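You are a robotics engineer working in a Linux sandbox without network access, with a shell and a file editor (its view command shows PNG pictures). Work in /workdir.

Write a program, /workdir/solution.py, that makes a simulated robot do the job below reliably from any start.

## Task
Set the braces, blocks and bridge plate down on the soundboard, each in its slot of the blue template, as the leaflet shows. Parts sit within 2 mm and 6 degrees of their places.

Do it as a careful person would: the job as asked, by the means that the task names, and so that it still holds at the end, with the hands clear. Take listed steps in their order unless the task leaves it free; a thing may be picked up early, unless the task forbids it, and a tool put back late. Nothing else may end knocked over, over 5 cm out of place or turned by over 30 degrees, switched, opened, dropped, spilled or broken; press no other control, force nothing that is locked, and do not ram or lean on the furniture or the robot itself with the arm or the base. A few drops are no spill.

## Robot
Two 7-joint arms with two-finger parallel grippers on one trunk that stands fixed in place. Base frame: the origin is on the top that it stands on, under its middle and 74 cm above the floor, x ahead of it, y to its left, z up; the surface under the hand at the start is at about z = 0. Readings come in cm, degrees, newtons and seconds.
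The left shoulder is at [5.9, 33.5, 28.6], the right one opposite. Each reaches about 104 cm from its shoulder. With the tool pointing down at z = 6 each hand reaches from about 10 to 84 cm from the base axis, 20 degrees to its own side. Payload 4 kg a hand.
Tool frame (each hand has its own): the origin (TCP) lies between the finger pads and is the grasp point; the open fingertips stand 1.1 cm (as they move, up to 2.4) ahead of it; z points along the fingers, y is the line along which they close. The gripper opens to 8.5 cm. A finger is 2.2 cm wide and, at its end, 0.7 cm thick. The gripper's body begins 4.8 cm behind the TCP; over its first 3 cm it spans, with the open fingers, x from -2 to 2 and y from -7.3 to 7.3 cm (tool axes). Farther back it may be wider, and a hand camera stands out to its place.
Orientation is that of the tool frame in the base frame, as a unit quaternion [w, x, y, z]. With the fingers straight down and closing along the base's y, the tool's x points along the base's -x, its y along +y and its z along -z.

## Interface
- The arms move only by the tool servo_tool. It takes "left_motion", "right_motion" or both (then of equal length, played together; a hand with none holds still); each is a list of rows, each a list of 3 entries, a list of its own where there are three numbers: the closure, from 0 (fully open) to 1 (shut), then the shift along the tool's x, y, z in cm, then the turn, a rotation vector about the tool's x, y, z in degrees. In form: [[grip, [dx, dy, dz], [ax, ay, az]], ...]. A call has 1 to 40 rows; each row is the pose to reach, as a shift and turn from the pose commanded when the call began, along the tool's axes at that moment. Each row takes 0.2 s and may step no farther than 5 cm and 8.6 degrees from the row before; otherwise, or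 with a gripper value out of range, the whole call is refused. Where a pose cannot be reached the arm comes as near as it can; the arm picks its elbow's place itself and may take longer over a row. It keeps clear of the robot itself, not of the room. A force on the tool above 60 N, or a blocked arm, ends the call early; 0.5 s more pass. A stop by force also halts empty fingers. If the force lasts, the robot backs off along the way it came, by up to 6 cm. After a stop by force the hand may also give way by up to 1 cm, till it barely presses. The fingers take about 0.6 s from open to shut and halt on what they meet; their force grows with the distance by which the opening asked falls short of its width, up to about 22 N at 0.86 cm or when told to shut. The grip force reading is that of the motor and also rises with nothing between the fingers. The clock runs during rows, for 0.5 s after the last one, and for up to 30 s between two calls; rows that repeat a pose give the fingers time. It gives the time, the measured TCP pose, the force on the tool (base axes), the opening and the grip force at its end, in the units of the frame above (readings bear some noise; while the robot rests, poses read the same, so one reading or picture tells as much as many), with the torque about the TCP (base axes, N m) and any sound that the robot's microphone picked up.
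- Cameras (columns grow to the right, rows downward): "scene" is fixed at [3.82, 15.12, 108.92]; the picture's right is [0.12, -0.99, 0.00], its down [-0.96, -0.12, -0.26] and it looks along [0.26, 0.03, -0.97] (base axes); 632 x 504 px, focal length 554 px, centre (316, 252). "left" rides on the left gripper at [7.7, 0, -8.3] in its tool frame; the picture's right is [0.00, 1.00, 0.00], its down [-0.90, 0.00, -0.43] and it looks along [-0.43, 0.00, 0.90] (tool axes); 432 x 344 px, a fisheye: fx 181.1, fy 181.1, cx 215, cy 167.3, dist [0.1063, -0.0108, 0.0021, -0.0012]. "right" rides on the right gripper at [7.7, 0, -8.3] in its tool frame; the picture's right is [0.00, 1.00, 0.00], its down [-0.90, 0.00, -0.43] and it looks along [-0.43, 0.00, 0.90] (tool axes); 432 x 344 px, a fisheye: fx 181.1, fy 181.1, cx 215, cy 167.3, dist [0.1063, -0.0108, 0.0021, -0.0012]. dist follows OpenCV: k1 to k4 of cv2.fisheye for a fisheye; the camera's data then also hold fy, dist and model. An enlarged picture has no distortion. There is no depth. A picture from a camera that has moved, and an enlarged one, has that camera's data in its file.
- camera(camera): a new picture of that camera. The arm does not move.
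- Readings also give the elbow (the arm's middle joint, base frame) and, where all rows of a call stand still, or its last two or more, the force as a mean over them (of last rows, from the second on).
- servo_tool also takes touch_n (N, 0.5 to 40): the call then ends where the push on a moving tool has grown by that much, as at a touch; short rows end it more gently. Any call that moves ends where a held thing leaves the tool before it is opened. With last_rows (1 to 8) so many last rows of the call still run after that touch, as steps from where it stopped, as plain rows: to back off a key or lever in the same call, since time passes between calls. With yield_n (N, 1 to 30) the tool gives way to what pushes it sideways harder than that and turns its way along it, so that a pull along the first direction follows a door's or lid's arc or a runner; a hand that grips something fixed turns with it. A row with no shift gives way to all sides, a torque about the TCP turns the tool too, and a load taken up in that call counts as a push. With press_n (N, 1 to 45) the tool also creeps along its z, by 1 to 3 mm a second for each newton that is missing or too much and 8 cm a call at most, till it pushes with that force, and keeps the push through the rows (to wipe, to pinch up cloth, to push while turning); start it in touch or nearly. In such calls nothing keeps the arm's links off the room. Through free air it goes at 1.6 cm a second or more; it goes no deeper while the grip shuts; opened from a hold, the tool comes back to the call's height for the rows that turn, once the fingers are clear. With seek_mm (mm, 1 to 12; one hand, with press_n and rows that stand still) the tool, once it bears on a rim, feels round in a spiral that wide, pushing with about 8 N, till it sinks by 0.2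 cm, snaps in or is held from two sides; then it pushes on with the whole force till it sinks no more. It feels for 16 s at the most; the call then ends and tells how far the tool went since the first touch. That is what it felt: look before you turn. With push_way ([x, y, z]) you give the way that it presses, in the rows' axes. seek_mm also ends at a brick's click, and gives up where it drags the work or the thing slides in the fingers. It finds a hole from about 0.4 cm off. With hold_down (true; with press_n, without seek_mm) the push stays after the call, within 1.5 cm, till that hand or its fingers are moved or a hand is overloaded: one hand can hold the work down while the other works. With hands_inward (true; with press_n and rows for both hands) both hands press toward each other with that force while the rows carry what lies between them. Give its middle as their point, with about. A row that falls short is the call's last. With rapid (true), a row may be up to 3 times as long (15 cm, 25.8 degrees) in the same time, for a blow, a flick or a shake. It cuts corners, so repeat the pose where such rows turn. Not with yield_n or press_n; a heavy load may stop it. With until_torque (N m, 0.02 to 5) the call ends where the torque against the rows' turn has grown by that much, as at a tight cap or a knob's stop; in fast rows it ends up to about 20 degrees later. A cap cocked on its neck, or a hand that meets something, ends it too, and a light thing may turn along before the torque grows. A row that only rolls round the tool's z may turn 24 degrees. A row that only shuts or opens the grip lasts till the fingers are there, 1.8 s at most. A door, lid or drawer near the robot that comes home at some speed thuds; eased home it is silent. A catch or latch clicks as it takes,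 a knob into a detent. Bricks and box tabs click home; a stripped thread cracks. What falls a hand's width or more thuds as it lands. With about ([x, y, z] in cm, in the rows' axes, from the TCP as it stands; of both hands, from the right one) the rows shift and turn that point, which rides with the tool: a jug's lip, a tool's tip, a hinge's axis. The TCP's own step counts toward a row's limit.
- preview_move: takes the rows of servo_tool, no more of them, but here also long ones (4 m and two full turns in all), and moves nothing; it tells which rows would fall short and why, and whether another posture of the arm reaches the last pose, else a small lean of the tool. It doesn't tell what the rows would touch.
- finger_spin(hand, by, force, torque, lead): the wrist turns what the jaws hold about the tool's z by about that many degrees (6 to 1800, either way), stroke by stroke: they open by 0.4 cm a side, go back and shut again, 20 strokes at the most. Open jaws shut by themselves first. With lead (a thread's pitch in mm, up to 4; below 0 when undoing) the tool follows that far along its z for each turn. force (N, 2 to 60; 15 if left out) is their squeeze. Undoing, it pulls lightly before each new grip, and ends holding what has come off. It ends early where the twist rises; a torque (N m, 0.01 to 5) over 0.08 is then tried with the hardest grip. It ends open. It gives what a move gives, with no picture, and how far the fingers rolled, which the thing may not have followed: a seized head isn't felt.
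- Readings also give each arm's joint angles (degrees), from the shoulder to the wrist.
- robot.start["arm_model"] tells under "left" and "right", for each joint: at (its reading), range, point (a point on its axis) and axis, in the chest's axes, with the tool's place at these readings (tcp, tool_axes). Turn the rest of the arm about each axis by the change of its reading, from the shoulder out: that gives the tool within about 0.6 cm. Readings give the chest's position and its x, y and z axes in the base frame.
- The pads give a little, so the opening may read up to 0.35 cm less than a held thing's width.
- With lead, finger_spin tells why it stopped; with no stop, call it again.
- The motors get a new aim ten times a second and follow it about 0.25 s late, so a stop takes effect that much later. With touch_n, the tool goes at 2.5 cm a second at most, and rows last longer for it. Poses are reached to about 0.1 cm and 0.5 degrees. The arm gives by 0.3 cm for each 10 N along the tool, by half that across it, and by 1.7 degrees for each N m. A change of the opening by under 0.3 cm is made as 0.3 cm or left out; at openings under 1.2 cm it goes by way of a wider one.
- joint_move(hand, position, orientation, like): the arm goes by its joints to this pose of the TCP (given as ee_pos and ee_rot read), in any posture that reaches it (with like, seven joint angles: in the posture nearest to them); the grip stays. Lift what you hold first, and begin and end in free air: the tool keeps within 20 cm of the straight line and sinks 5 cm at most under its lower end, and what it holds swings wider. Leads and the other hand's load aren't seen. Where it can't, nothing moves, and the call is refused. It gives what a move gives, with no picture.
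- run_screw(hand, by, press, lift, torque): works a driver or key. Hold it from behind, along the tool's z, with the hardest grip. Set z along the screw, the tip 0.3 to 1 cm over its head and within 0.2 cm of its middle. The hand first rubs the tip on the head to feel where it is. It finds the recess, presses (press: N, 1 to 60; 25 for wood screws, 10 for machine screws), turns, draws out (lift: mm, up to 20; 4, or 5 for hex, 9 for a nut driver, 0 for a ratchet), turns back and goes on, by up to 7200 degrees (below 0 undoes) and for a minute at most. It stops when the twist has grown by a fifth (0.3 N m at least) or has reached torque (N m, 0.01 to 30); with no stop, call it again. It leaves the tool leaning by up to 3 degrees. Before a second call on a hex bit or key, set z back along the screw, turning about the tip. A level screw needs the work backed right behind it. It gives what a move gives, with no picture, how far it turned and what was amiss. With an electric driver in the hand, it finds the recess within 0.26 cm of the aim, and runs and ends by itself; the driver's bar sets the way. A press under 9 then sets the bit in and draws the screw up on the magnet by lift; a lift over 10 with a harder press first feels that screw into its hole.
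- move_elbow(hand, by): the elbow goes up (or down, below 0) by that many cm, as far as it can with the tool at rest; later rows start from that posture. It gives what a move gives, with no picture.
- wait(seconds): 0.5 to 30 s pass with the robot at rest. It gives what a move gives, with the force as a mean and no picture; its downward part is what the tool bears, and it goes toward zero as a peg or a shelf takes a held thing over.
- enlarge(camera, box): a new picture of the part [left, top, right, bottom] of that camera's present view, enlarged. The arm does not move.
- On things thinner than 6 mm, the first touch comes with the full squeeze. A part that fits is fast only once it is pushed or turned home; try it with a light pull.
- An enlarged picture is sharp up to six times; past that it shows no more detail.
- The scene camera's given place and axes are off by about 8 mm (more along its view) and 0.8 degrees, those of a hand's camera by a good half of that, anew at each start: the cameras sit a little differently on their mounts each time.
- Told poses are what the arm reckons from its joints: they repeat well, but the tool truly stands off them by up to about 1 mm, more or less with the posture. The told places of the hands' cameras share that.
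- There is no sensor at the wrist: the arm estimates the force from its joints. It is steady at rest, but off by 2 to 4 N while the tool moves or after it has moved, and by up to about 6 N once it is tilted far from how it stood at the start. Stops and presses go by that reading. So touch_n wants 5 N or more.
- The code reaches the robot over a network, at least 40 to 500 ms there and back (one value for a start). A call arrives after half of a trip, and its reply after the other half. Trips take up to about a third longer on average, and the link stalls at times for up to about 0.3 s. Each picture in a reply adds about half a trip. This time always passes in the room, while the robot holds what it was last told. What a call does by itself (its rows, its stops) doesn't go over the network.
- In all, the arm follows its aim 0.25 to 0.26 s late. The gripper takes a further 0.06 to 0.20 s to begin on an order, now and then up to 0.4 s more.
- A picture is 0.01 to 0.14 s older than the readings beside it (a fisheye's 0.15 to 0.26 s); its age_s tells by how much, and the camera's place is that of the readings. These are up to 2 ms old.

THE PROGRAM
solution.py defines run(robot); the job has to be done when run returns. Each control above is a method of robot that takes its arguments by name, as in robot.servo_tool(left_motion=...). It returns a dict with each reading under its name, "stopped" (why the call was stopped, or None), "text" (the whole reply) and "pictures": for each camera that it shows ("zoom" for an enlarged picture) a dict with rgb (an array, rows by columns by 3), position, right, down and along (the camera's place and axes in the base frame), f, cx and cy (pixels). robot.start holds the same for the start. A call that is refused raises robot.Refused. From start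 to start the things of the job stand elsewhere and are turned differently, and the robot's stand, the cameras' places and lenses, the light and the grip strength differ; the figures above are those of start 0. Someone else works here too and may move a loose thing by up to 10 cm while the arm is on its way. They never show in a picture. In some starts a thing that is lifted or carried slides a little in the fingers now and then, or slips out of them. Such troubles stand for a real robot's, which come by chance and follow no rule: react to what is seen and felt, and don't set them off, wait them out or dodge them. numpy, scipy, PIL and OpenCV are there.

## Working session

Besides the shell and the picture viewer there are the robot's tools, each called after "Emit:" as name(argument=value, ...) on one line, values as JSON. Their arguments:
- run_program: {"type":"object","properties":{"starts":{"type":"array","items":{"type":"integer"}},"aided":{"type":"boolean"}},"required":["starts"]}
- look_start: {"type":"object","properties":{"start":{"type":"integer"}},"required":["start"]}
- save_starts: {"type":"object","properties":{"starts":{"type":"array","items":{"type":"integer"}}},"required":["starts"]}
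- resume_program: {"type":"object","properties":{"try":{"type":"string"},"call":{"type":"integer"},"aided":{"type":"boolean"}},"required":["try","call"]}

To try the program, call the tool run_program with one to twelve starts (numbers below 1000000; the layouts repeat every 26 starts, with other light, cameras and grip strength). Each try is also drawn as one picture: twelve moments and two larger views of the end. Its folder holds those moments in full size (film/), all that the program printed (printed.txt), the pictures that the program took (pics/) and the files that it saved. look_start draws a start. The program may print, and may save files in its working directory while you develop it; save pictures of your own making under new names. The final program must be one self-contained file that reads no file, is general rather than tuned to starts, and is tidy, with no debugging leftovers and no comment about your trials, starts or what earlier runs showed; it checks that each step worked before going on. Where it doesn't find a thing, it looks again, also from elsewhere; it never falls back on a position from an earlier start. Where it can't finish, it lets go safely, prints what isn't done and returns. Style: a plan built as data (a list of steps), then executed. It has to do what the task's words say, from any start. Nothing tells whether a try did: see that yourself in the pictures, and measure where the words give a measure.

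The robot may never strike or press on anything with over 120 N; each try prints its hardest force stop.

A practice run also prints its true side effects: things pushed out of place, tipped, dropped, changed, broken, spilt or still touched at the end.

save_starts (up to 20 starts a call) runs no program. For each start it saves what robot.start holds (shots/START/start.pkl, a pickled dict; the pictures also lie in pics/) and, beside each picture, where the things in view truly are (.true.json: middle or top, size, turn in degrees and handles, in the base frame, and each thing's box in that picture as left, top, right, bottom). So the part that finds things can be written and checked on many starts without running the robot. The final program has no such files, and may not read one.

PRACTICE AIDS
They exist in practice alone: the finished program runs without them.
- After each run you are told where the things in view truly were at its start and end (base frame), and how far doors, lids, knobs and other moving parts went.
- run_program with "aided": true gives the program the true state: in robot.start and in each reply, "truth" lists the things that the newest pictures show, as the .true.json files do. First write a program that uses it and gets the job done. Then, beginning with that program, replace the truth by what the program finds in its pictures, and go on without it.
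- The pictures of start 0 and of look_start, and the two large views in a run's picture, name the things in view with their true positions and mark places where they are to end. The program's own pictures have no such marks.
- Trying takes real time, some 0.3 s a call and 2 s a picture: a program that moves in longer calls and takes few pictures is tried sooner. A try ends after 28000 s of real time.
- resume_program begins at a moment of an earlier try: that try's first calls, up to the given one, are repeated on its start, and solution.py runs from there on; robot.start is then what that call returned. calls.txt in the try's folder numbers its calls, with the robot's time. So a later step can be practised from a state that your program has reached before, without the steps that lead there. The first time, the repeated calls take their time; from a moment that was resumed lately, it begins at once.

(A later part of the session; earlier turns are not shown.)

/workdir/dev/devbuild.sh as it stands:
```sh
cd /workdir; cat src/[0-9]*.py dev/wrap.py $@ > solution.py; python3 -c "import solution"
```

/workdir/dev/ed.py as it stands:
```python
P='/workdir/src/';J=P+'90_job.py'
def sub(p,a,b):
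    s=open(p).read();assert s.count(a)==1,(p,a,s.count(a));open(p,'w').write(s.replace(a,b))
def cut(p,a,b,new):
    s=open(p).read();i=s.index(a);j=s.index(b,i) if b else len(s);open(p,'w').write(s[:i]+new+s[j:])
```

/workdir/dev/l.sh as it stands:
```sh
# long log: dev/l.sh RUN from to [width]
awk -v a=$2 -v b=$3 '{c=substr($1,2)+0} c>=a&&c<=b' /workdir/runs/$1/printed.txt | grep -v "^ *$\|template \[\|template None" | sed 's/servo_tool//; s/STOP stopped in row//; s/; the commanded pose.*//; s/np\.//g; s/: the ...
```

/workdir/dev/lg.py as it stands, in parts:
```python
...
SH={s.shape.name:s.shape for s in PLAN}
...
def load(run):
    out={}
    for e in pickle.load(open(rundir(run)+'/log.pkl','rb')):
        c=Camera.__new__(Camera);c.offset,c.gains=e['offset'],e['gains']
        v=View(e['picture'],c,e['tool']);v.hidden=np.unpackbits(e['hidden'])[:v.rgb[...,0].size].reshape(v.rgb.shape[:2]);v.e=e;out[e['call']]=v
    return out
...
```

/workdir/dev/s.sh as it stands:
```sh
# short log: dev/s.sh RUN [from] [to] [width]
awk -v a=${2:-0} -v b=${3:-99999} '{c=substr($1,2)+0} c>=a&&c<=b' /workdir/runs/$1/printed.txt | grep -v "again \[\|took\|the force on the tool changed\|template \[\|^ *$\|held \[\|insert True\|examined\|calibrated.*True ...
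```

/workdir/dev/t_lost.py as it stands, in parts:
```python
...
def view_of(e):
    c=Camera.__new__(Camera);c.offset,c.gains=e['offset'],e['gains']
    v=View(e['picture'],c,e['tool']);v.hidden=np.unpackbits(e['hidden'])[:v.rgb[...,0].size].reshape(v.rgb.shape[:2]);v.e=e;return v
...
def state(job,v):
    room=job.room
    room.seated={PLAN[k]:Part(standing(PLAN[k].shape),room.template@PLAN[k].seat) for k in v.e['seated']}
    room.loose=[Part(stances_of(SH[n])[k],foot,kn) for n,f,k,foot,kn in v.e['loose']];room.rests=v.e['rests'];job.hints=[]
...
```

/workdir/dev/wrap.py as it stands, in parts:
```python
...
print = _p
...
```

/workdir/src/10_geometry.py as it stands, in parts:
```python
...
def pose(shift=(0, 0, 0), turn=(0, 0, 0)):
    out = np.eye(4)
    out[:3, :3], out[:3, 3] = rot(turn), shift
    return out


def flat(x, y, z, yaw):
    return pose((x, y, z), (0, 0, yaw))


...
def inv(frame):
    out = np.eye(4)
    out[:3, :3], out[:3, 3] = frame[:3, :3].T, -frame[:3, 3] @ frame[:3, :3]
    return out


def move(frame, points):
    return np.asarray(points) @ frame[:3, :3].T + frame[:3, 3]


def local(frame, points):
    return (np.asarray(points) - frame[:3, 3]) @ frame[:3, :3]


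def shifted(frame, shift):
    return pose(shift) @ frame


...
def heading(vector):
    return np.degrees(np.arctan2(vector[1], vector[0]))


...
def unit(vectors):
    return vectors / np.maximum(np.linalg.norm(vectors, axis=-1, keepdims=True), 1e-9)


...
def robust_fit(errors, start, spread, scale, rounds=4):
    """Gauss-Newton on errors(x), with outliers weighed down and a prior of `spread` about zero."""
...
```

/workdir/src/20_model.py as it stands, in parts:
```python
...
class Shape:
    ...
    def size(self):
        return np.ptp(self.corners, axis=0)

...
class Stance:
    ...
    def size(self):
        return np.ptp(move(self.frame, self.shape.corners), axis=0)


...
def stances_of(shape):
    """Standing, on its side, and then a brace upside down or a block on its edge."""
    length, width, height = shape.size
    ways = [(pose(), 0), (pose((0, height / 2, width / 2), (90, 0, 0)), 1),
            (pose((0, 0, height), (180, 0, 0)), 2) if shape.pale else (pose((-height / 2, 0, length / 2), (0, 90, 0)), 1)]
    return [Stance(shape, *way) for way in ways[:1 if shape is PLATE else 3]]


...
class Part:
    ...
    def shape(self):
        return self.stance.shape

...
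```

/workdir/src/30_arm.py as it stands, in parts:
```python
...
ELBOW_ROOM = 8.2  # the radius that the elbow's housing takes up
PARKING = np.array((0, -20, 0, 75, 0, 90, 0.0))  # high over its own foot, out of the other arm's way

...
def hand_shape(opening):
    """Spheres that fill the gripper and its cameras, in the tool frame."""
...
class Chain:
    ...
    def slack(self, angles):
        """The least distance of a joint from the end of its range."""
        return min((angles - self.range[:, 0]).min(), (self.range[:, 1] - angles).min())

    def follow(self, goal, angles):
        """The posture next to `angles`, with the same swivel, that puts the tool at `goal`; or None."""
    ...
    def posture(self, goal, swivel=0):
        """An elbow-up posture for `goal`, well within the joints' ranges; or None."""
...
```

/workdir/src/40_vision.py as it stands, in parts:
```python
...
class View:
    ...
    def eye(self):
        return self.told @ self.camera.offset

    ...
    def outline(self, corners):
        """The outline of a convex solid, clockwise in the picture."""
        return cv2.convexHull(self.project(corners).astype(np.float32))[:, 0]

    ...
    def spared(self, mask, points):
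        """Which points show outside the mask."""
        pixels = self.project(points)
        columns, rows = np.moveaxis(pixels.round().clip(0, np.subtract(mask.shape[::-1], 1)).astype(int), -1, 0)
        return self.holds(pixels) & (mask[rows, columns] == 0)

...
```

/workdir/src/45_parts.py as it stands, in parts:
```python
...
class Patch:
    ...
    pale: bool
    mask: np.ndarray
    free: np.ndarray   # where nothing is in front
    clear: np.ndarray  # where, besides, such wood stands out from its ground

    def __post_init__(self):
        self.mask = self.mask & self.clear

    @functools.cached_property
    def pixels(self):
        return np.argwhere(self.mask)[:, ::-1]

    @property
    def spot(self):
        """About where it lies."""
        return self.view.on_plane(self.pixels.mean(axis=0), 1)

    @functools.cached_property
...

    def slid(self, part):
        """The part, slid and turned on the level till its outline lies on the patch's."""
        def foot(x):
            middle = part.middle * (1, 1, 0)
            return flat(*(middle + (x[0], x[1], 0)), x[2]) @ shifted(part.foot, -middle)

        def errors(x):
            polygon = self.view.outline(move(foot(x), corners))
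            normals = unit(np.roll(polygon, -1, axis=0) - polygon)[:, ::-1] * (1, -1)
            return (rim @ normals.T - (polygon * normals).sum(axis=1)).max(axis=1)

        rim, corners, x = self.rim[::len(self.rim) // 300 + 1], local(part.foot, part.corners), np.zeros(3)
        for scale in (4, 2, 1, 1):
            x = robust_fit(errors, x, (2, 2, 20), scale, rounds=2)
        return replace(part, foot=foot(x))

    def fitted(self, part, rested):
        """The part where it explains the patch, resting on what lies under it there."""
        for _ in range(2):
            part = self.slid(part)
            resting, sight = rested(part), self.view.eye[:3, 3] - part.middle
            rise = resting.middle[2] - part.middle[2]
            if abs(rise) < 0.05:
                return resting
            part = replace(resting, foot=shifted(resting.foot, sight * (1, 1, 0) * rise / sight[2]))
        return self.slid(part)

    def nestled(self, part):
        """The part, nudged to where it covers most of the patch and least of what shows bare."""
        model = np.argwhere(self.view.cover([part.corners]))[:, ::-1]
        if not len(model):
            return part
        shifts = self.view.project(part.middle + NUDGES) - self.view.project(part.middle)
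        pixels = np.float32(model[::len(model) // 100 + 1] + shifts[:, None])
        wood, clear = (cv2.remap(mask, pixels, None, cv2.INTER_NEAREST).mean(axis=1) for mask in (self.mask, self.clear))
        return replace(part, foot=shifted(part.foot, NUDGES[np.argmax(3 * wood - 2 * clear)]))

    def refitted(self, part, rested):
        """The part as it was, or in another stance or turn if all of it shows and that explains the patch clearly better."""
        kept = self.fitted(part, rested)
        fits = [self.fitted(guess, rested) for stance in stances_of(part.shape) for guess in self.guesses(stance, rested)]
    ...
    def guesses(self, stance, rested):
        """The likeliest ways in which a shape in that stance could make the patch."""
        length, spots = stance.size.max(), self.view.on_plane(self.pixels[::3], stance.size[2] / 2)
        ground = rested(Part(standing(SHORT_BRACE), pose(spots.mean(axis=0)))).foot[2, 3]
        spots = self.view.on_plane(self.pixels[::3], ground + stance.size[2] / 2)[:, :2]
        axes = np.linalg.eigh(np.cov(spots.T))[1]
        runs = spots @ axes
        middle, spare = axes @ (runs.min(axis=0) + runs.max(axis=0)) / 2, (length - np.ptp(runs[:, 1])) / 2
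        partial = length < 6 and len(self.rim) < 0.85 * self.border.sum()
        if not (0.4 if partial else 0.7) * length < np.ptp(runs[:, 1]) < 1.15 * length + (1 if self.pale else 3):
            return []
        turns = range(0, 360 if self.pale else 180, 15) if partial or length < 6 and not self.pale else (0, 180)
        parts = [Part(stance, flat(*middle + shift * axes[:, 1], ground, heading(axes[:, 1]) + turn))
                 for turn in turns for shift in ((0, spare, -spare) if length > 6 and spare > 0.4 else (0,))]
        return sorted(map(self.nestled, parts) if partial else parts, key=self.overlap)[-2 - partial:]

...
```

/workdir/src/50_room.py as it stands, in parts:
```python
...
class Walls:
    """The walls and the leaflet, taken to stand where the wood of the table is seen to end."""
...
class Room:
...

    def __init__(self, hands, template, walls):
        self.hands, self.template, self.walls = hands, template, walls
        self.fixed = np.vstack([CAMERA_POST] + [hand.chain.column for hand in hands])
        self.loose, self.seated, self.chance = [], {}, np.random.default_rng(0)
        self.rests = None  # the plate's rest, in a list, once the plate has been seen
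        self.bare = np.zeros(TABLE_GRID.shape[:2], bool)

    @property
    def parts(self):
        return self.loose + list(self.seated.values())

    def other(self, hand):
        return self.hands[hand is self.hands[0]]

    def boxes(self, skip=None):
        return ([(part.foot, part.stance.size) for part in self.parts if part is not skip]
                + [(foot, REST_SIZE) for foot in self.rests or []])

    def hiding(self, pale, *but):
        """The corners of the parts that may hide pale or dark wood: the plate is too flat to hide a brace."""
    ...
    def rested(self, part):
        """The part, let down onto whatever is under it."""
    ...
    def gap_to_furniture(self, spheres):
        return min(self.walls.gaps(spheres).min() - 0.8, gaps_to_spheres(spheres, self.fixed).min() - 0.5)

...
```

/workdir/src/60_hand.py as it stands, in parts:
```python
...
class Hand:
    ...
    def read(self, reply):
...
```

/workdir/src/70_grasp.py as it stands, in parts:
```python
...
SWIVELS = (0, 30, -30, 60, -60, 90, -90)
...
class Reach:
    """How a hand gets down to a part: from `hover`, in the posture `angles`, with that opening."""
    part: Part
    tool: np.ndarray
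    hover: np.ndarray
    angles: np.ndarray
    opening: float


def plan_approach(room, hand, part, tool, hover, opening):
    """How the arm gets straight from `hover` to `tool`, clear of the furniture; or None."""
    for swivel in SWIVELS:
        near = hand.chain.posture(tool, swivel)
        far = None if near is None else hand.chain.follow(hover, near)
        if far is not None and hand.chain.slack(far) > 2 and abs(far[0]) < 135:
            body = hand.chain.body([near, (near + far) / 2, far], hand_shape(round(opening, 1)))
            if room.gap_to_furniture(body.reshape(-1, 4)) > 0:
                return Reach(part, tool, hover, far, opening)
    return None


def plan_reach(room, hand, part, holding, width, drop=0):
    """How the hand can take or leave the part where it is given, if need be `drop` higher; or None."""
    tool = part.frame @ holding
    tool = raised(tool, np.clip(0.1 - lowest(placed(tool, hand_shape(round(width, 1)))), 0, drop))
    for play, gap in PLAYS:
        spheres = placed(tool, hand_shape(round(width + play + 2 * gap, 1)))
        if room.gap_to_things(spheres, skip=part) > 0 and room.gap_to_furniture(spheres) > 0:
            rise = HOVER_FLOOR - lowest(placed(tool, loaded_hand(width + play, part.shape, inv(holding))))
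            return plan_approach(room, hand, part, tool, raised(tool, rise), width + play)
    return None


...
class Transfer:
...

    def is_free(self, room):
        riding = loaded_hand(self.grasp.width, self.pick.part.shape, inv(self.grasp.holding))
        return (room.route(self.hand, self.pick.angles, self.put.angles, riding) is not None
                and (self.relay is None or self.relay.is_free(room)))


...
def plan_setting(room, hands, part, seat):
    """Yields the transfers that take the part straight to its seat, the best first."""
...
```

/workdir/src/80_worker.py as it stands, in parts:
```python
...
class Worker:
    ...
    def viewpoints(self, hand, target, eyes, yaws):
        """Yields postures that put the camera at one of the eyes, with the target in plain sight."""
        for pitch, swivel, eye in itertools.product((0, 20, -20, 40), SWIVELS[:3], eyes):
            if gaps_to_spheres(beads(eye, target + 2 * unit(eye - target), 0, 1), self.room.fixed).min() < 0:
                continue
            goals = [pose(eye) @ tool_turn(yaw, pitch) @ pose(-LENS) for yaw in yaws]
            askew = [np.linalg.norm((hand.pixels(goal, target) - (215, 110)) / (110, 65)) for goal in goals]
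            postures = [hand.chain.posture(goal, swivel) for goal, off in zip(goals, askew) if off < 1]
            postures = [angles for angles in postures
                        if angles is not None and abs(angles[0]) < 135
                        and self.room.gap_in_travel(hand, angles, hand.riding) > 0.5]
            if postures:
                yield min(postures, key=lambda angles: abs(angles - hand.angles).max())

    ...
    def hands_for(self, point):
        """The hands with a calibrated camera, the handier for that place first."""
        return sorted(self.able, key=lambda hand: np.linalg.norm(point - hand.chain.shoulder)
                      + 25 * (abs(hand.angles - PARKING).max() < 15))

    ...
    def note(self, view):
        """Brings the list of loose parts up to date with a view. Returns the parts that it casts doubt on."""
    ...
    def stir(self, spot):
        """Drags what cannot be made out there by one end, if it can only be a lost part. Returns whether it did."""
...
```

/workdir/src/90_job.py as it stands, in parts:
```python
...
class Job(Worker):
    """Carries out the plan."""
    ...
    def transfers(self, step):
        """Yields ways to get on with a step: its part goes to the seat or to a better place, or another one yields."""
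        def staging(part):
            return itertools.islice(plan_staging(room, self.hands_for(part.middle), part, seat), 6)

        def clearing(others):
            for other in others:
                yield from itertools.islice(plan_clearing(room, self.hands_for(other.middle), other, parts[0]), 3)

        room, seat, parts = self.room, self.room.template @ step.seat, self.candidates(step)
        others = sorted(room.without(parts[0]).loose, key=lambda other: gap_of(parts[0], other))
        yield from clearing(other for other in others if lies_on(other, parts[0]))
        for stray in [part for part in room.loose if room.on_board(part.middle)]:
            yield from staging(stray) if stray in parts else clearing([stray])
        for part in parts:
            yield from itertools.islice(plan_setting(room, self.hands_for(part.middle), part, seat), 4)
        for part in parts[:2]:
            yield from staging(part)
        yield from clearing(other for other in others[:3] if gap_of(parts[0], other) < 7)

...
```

```bash
cd /workdir; cp /tmp/70.bak src/70_grasp.py; python3 - <<'E'
import glob
exec(open('/workdir/dev/ed.py').read())
F=lambda n:glob.glob(f'/workdir/src/{n}_*')[0]
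p=F(70)
cut(p,"def plan_approach(","def plan_reach(",'''def plain_first(ways):
    """Yields reaches or transfers in their order, but those with an arm turned to the back last."""
    awkward = []
    for way in ways:
        if way.awkward:
            awkward.append(way)
        else:
            yield way
    yield from awkward


def plan_approach(room, hand, part, tool, hover, opening):
    """How the arm gets straight from `hover` to `tool`, clear of the furniture; or None."""
    def reach(swivel):
        near = hand.chain.posture(tool, swivel)
        far = None if near is None else hand.chain.follow(hover, near)
        if far is None or hand.chain.slack(far) < 2:
            return None
        body = hand.chain.body([near, (near + far) / 2, far], hand_shape(round(opening, 1)))
        return Reach(part, tool, hover, far, opening) if room.gap_to_furniture(body.reshape(-1, 4)) > 0 else None

    return next(plain_first(filter(None, map(reach, SWIVELS))), None)


''')
sub(p,'''    angles: np.ndarray
    opening: float
''','''    angles: np.ndarray
    opening: float

    @property
    def awkward(self):
        return abs(self.angles[0]) > BACKWARD
''')
sub(p,'''    def is_free(self, room):''','''    @property
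    def awkward(self):
        return self.pick.awkward or self.put.awkward

    def is_free(self, room):''')
sub(F(30),"PARKING =","BACKWARD = 135    # with its first joint beyond this, an arm is hemmed in by the camera post\nPARKING =")
sub(F(80),"abs(angles[0]) < 135","abs(angles[0]) < BACKWARD")
cut(J,"        def staging(part):","        room, seat, parts =",'''        def best(count, plan, part, aim):
            return itertools.islice(plain_first(plan(room, self.hands_for(part.middle), part, aim)), count)

        def clearing(others):
            for other in others:
                yield from best(3, plan_clearing, other, parts[0])

''')
sub(J,"yield from staging(stray) if","yield from best(6, plan_staging, stray, seat) if")
sub(J,"yield from itertools.islice(plan_setting(room, self.hands_for(part.middle), part, seat), 4)","yield from best(4, plan_setting, part, seat)")
sub(J,"yield from staging(part)","yield from best(6, plan_staging, part, seat)")
E
time timeout 570 python3 dev/t_plan.py 0 1 15 17; sh dev/l.sh 035_start24 325 340; sh dev/l.sh 035_start23 276 290;  python3 dev/lg.py 035_start24 4 0.9 326-340; cp /tmp/a.png /tmp/b.png; python3 dev/lg.py 035_start23 4 0.9 278-292; python3 -c "
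import cv2,numpy as np
a,b=cv2.imread('/tmp/b.png'),cv2.imread('/tmp/a.png');w=max(a.shape[1],b.shape[1])
cv2.imwrite('/tmp/a.png',np.vstack([np.pad(x,((0,0),(0,w-x.shape[1]),(0,0))) for x in (a,b)]))"
```

```text
0 21s stage7l [54.9 50.4] c10 8s | stage10l [ 7.1 46.7] c13 J1=151 11s
1 11s stage8l [48.  38.9] c6 5s | stage13l [ 6.7 24.5] c7 4s
15 15s 
17 4s 
[325 290s]      {'touch_n': 5}  5 (left hand)
[325 290s]    insert True [-0.2 -0.   0. ] mm [ 0.04 -0.11 -0.17] deg dz -0.0 [-0.1  0.3  1.7]
[330 294s]    seated? [True_]
[330 294s] STEP 7 wide cross brace 7
[333 296s]    discovered wide cross brace [39.91 27.07  0.  ] -172.9 0.90
[333 296s]    again [-1.6 -2.3  0. ] mm [ 0.    0.   -0.17] deg
[333 296s] facing slim cross brace [39.74 23.25  0.  ] -0.3 
[333 296s] Trouble: none of the parts looks like the wide cross brace.
[333 296s] STEP 7 wide cross brace 7
[336 299s]    again [-1.5 -2.   0. ] mm [0.   0.   0.31] deg
[336 299s] facing slim cross brace [39.59 23.04  0.  ] 0.0 
[339 301s]    again [-1.7 -2.1  0. ] mm [0.   0.   0.08] deg
[339 301s] facing wide cross brace [39.92 27.08  0.  ] 7.0 
[280 239s]    seated? [True_]
[280 239s] STEP 7 wide cross brace 7
[283 242s]    discovered slim cross brace [39.72 33.12  0.  ] -179.9 0.85
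[283 242s]    near [42.8  32.9   0.75]
[283 242s] Trouble: the wide cross brace is not where it was.
[283 242s] STEP 7 wide cross brace 7
[286 245s]    again [ 0.2 -0.2  0. ] mm [ 0.    0.   -0.04] deg
[286 245s] facing slim cross brace [39.69 33.14  0.  ] 0.1 
[289 246s]    again [-0.5  0.7  0. ] mm [ 0.    0.   -0.01] deg
[289 246s] facing wide cross brace [39.31 36.04  0.  ] -1.8 
real	0m28.697s
user	0m47.564s
sys	0m0.337s
```

View /tmp/a.png

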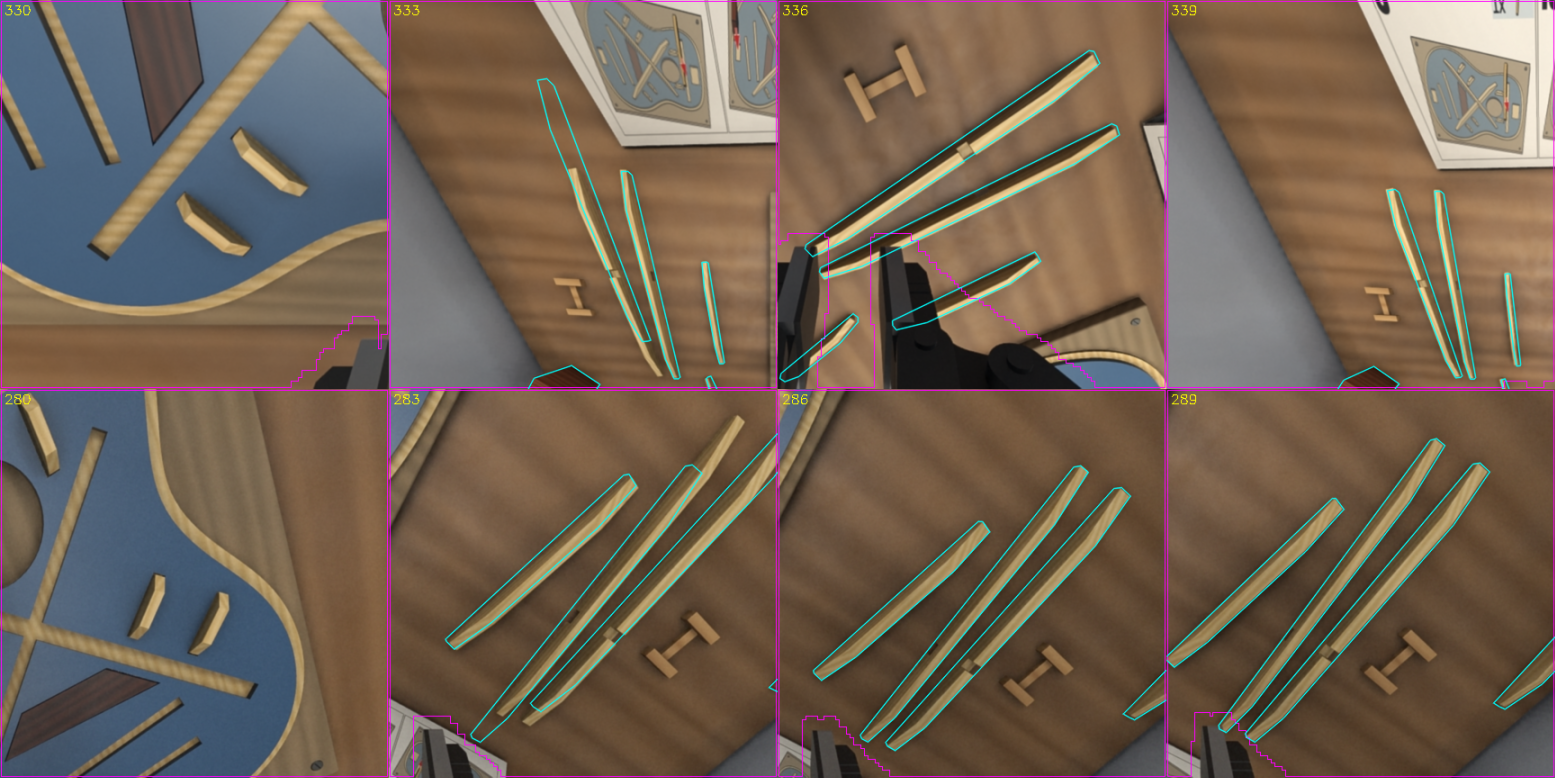

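```bash
cd /workdir; cat > dev/drift.py <<'E'
# usage: drift.py RUN... -- where a stored loose part moves away from the truth by more than 0.8 cm
exec(open('/workdir/dev/t_lost.py').read().split("def lost_in")[0])
for d in [d for a in sys.argv[1:] for d in sorted(glob.glob(f'/workdir/runs/{a}*'))]:
    L=pickle.load(open(d+'/log.pkl','rb'));truth={};seen=set();out=[]
    for e0,e in zip(L,L[1:]):
        for name in {t['name'] for t in e0['truth'] or []}: truth[name]=[t for t in e0['truth'] if t['name']==name]+(truth.get(name,[])[:12] if name=='short brace' else [])
        for n,f,k,foot,kn in e['loose']:
            m=Part(stances_of(SH[n])[k],foot).middle;c=[t for nn,ts in truth.items() if nn in SH and SH[nn].size[0]==SH[n].size[0] for t in ts]
            err=min([np.linalg.norm(m[:2]-t['centre'][:2]) for t in c],default=0);key=(n,*m[:2].round())
            if err>0.8 and key not in seen: seen.add(key);out.append(f"{e0['call']}:{n[:7]}{m[:2].round(1)}e{err:.1f}")
    print(d[14:],*out[:9])
E
python3 dev/drift.py 035 026
```

```text
035_start23 51:wide cr[37.3 36. ]e2.0 51:wide cr[42.8 32.9]e3.1 59:wide cr[37.6 36. ]e1.7 368:long to[32. 27.]e23.8 525:neck bl[29. 24.]e29.9
035_start24 59:wide cr[38.2 26.7]e1.7 67:wide cr[45.6 27.3]e5.7 235:short b[32. 12.]e22.3 289:short b[38. 12.]e19.6
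035_start25 58:wide cr[45.8 27.7]e4.8 66:wide cr[49.1 28. ]e8.1
035_start26 311:wide cr[32. 36.]e15.4 447:short t[32. 33.]e28.4
035_start27 52:wide cr[44.2 25.8]e1.6 182:wide cr[43.4 25.8]e2.4 313:slim cr[35. 12.]e21.6 504:neck bl[ 8. 15.]e9.6
035_start30 55:wide cr[36.4 67.2]e1.2 63:wide cr[36.6 67.2]e1.0 90:bridge [23. 57.]e23.4
026_start10 68:wide cr[38.7 26.9]e1.0 348:slim cr[23. 15.]e18.2
026_start11 47:wide cr[53.3 26.8]e7.5
026_start12 41:wide cr[42.4 37.7]e3.1 45:wide cr[50.8 39. ]e5.4 316:slim cr[35. 12.]e21.7
026_start13 17:short t[ 41.8 -42.9]e65.1 301:neck bl[18.5 33.1]e1.3 330:wide cr[26. 27.]e14.5 566:neck bl[26. 12.]e23.2
026_start14
026_start16 53:wide cr[37.6 26.2]e1.9 192:short b[17. -9.]e17.9
```

```bash
cd /workdir; python3 - <<'E'
import glob
exec(open('/workdir/dev/ed.py').read())
F=lambda n:glob.glob(f'/workdir/src/{n}_*')[0]
p=F(45)
cut(p,"    def slid(","    def nestled(",'''    def slid(self, part):
        """The part, slid and turned on the level till its outline lies on the patch's."""
        def foot(x):
            return middle @ flat(x[0], x[1], 0, x[2]) @ inv(middle) @ part.foot

        def errors(x):
            polygon = self.view.outline(move(foot(x), corners))
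            normals = unit(np.roll(polygon, -1, axis=0) - polygon)[:, ::-1] * (1, -1)
            return (rim @ normals.T - (polygon * normals).sum(axis=1)).max(axis=1)

        middle = flat(*part.middle, heading(part.foot[:2, 0]))
        ends = move(part.frame, [(way * part.shape.size[0] / 2, 0, 0.3) for way in (1, -1)])
        endless = part.shape.slender and not self.view.spared(1 - self.clear, ends).any()
        rim, corners, x = self.rim[::len(self.rim) // 300 + 1], local(part.foot, part.corners), np.zeros(3)
        for scale in (4, 2, 1, 1):
            x = robust_fit(errors, x, (0.02 if endless else 2, 2, 20), scale, rounds=2)
        return replace(part, foot=foot(x))

    def lengthwise(self, part):
        """How far to shift a slender part along itself for it to cover most wood, and least of what shows bare."""
        half, steps = round(5 * part.shape.size[0]), np.arange(-40, 41)
        line = move(part.frame, np.outer(np.arange(-half - 40, half + 41), (0.1, 0, 0)) + (0, 0, 0.3))
        votes = 2 * self.view.spared(1 - self.mask, line) - self.view.spared(1 - self.clear, line)
        best = steps[np.argmax(np.convolve(votes, np.ones(2 * half + 1), "valid") - 0.3 * abs(steps))]
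        return 0.1 * best if part.shape.slender and abs(best) > 3 else 0

    def fitted(self, part, rested):
        """The part where it explains the patch, resting on what lies under it there."""
        for _ in range(3):
            part = self.slid(part)
            resting, sight = rested(part), self.view.eye[:3, 3] - part.middle
            rise = resting.middle[2] - part.middle[2]
            part = replace(resting, foot=shifted(resting.foot, sight * (1, 1, 0) * rise / sight[2]))
            if abs(rise) < 0.05:
                if not (shift := self.lengthwise(part)):
                    break
                part = replace(part, foot=part.foot @ pose((shift, 0, 0)))
        return part

''')
sub(p,'''        middle, spare = axes @ (runs.min(axis=0) + runs.max(axis=0)) / 2, (length - np.ptp(runs[:, 1])) / 2
''','''        middle = axes @ (runs.min(axis=0) + runs.max(axis=0)) / 2
''')
sub(p,'''        parts = [Part(stance, flat(*middle + shift * axes[:, 1], ground, heading(axes[:, 1]) + turn))
                 for turn in turns for shift in ((0, spare, -spare) if length > 6 and spare > 0.4 else (0,))]
''','''        parts = [Part(stance, flat(*middle, ground, heading(axes[:, 1]) + turn)) for turn in turns]
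''')
sub(F(20),'''    @functools.cached_property
    def edge_points(self):''','''    @property
    def slender(self):
        return self.pale and self.size[0] > 6

    @functools.cached_property
    def edge_points(self):''')
E
cat > dev/t_track.py <<'E'
# usage: t_track.py RUN... -- replays note() over the first views after the survey and reports drift against the truth
exec(open('/workdir/dev/t_lost.py').read().split("def one(run)")[0])
def one(d):
    first,snaps=pickle.load(open(d+'/snaps.pkl','rb'));sn=snaps[min(snaps)]
    class R:pass
    r=R();r.start=first;job=Job(r);room=job.room;room.template=sn['template'];room.walls=Walls([h.overview for h in job.hands],room.template);job.begun=True
    L=[e for e in pickle.load(open(d+'/log.pkl','rb')) if e['call']>min(snaps) and not e['load'] and e['call']<330];out=[];errs=[];truth={}
    for e in L:
        v=view_of(e)
        if e is L[0]: state(job,v);longs=[p for p in room.loose if p.shape.slender]
        state(job,v);room.loose=[p for p in room.loose if not p.shape.slender]+longs
        if np.linalg.norm(np.array(e['tool'])[:3,3]-room.template[:3,3])<12 or len(e['seated'])>6: continue
        job.note(v);longs=[p for p in room.loose if p.shape.slender]
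        for t in e['truth'] or []: truth[t['name']]=t
        for p in longs:
            err=min([np.linalg.norm(p.middle[:2]-t['centre'][:2]) for n,t in truth.items() if n in SH and SH[n].size[0]==p.shape.size[0]],default=0);errs.append(err)
            if err>0.6: out.append(f"{e['call']}:{p.shape.name[:6]}e{err:.1f}")
        if len(longs)!=5: out.append(f"{e['call']}:n{len(longs)}")
    return d[14:],'%.2f'%np.mean(errs),*out[:8]
for r in mp.Pool(2).imap(one,[d for a in sys.argv[1:] for d in sorted(glob.glob(f'/workdir/runs/{a}*'))]): print(*r)
E
time timeout 500 python3 dev/t_track.py 035 026_start1[12]
```

```text
035_start23 0.22
035_start24 0.11
035_start25 0.09
035_start26 0.23
035_start27 0.18
035_start30 0.17
026_start11 0.26
026_start12 0.11
real	0m27.741s
user	0m39.363s
sys	0m1.099s
```

```bash
cd /workdir; time timeout 550 python3 dev/t_lost.py 03 | tail -22;  RUNS="016 017 025 026" timeout 300 python3 dev/t_rec.py | tail -3
```

```text
031_start17 ('short brac', 42, 2, 2.2, 90) aaaaha+a [497, 499, 501, 503, 520, 522]
032_start17 ('short brac', 43, 23, 0.7, 180) S [226]
032_start19 ('short brac', 40, 9, 0.7, 0) hh+ [104, 158]
032_start19 ('short brac', 27, 11, 0.7, 180) S [190]
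032_start19 ('short brac', 34, -9, 2.1, 180) h-h--h-- [339, 342, 371, 374, 377, 380]
032_start19 ('short brac', 34, -10, 2.1, 180) -hh--h-- [414, 417, 419, 422, 428, 436]
032_start19 ('short brac', 35, -10, 2.1, 180) -h+h- [463, 466, 471, 481]
032_start19 ('short brac', 28, -8, 2.2, 90) Sh+ [701, 704]
032_start21 ('short brac', 41, 1, 2.2, 90) hh+ [208, 212]
033_start18 ('short brac', 34, -11, 2.5, 0) h+S [212, 222]
033_start18 ('short tone', 34, 1, 2.2, 0) hh [1395, 1397]
033_start21 ('wide cross', 36, 5, 2.4, 90) ++hhhh+ [423, 426, 429, 432]
033_start21 ('slim cross', 41, 13, 2.6, 0) ++----+h [560, 565, 570, 573, 579]
033_start21 ('slim cross', 41, 12, 2.6, 0) ------ [622, 624, 627, 632, 635, 640]
033_start21 phantom s [622]
034_start19 ('short brac', 36, 10, 0.7, 180) S [193]
034_start21 ('short brac', 38, 8, 2.5, 0) hhh+ [198, 202, 205]
034_start22 ('slim cross', 32, 14, 2.5, 1) hSh++hhh [506, 509, 511, 523, 525, 528]
034_start22 ('slim cross', 33, 13, 2.1, 90) hhhh+hhh [1453, 1455, 1460, 1462, 1469, 1478]
{'+': 246, 'h': 74, 'S': 14, 'a': 7, '-': 23, 'N': 1, 'P': 1}
{'ok': 1283, 'miss': 39, 'wrong': 11}
real	1m51.222s
user	3m2.773s
sys	0m1.866s
```

```bash
cd /workdir; cat > dev/sum.sh <<'E'
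# usage: sum.sh RUNPREFIX [lines] -- troubles of every start of a run
for d in /workdir/runs/$1*; do r=$(basename $d); echo "== $r"; sh /workdir/dev/s.sh $r 0 99999 ${3:-115} | grep -v "overview\|felt\|stir.*False\|facing.*[0-9] $\|REFUSED\|set down\|\] end\|held thing left" | head -${2:-14}; done
E
sh dev/devbuild.sh
```

```text
(no output)
```

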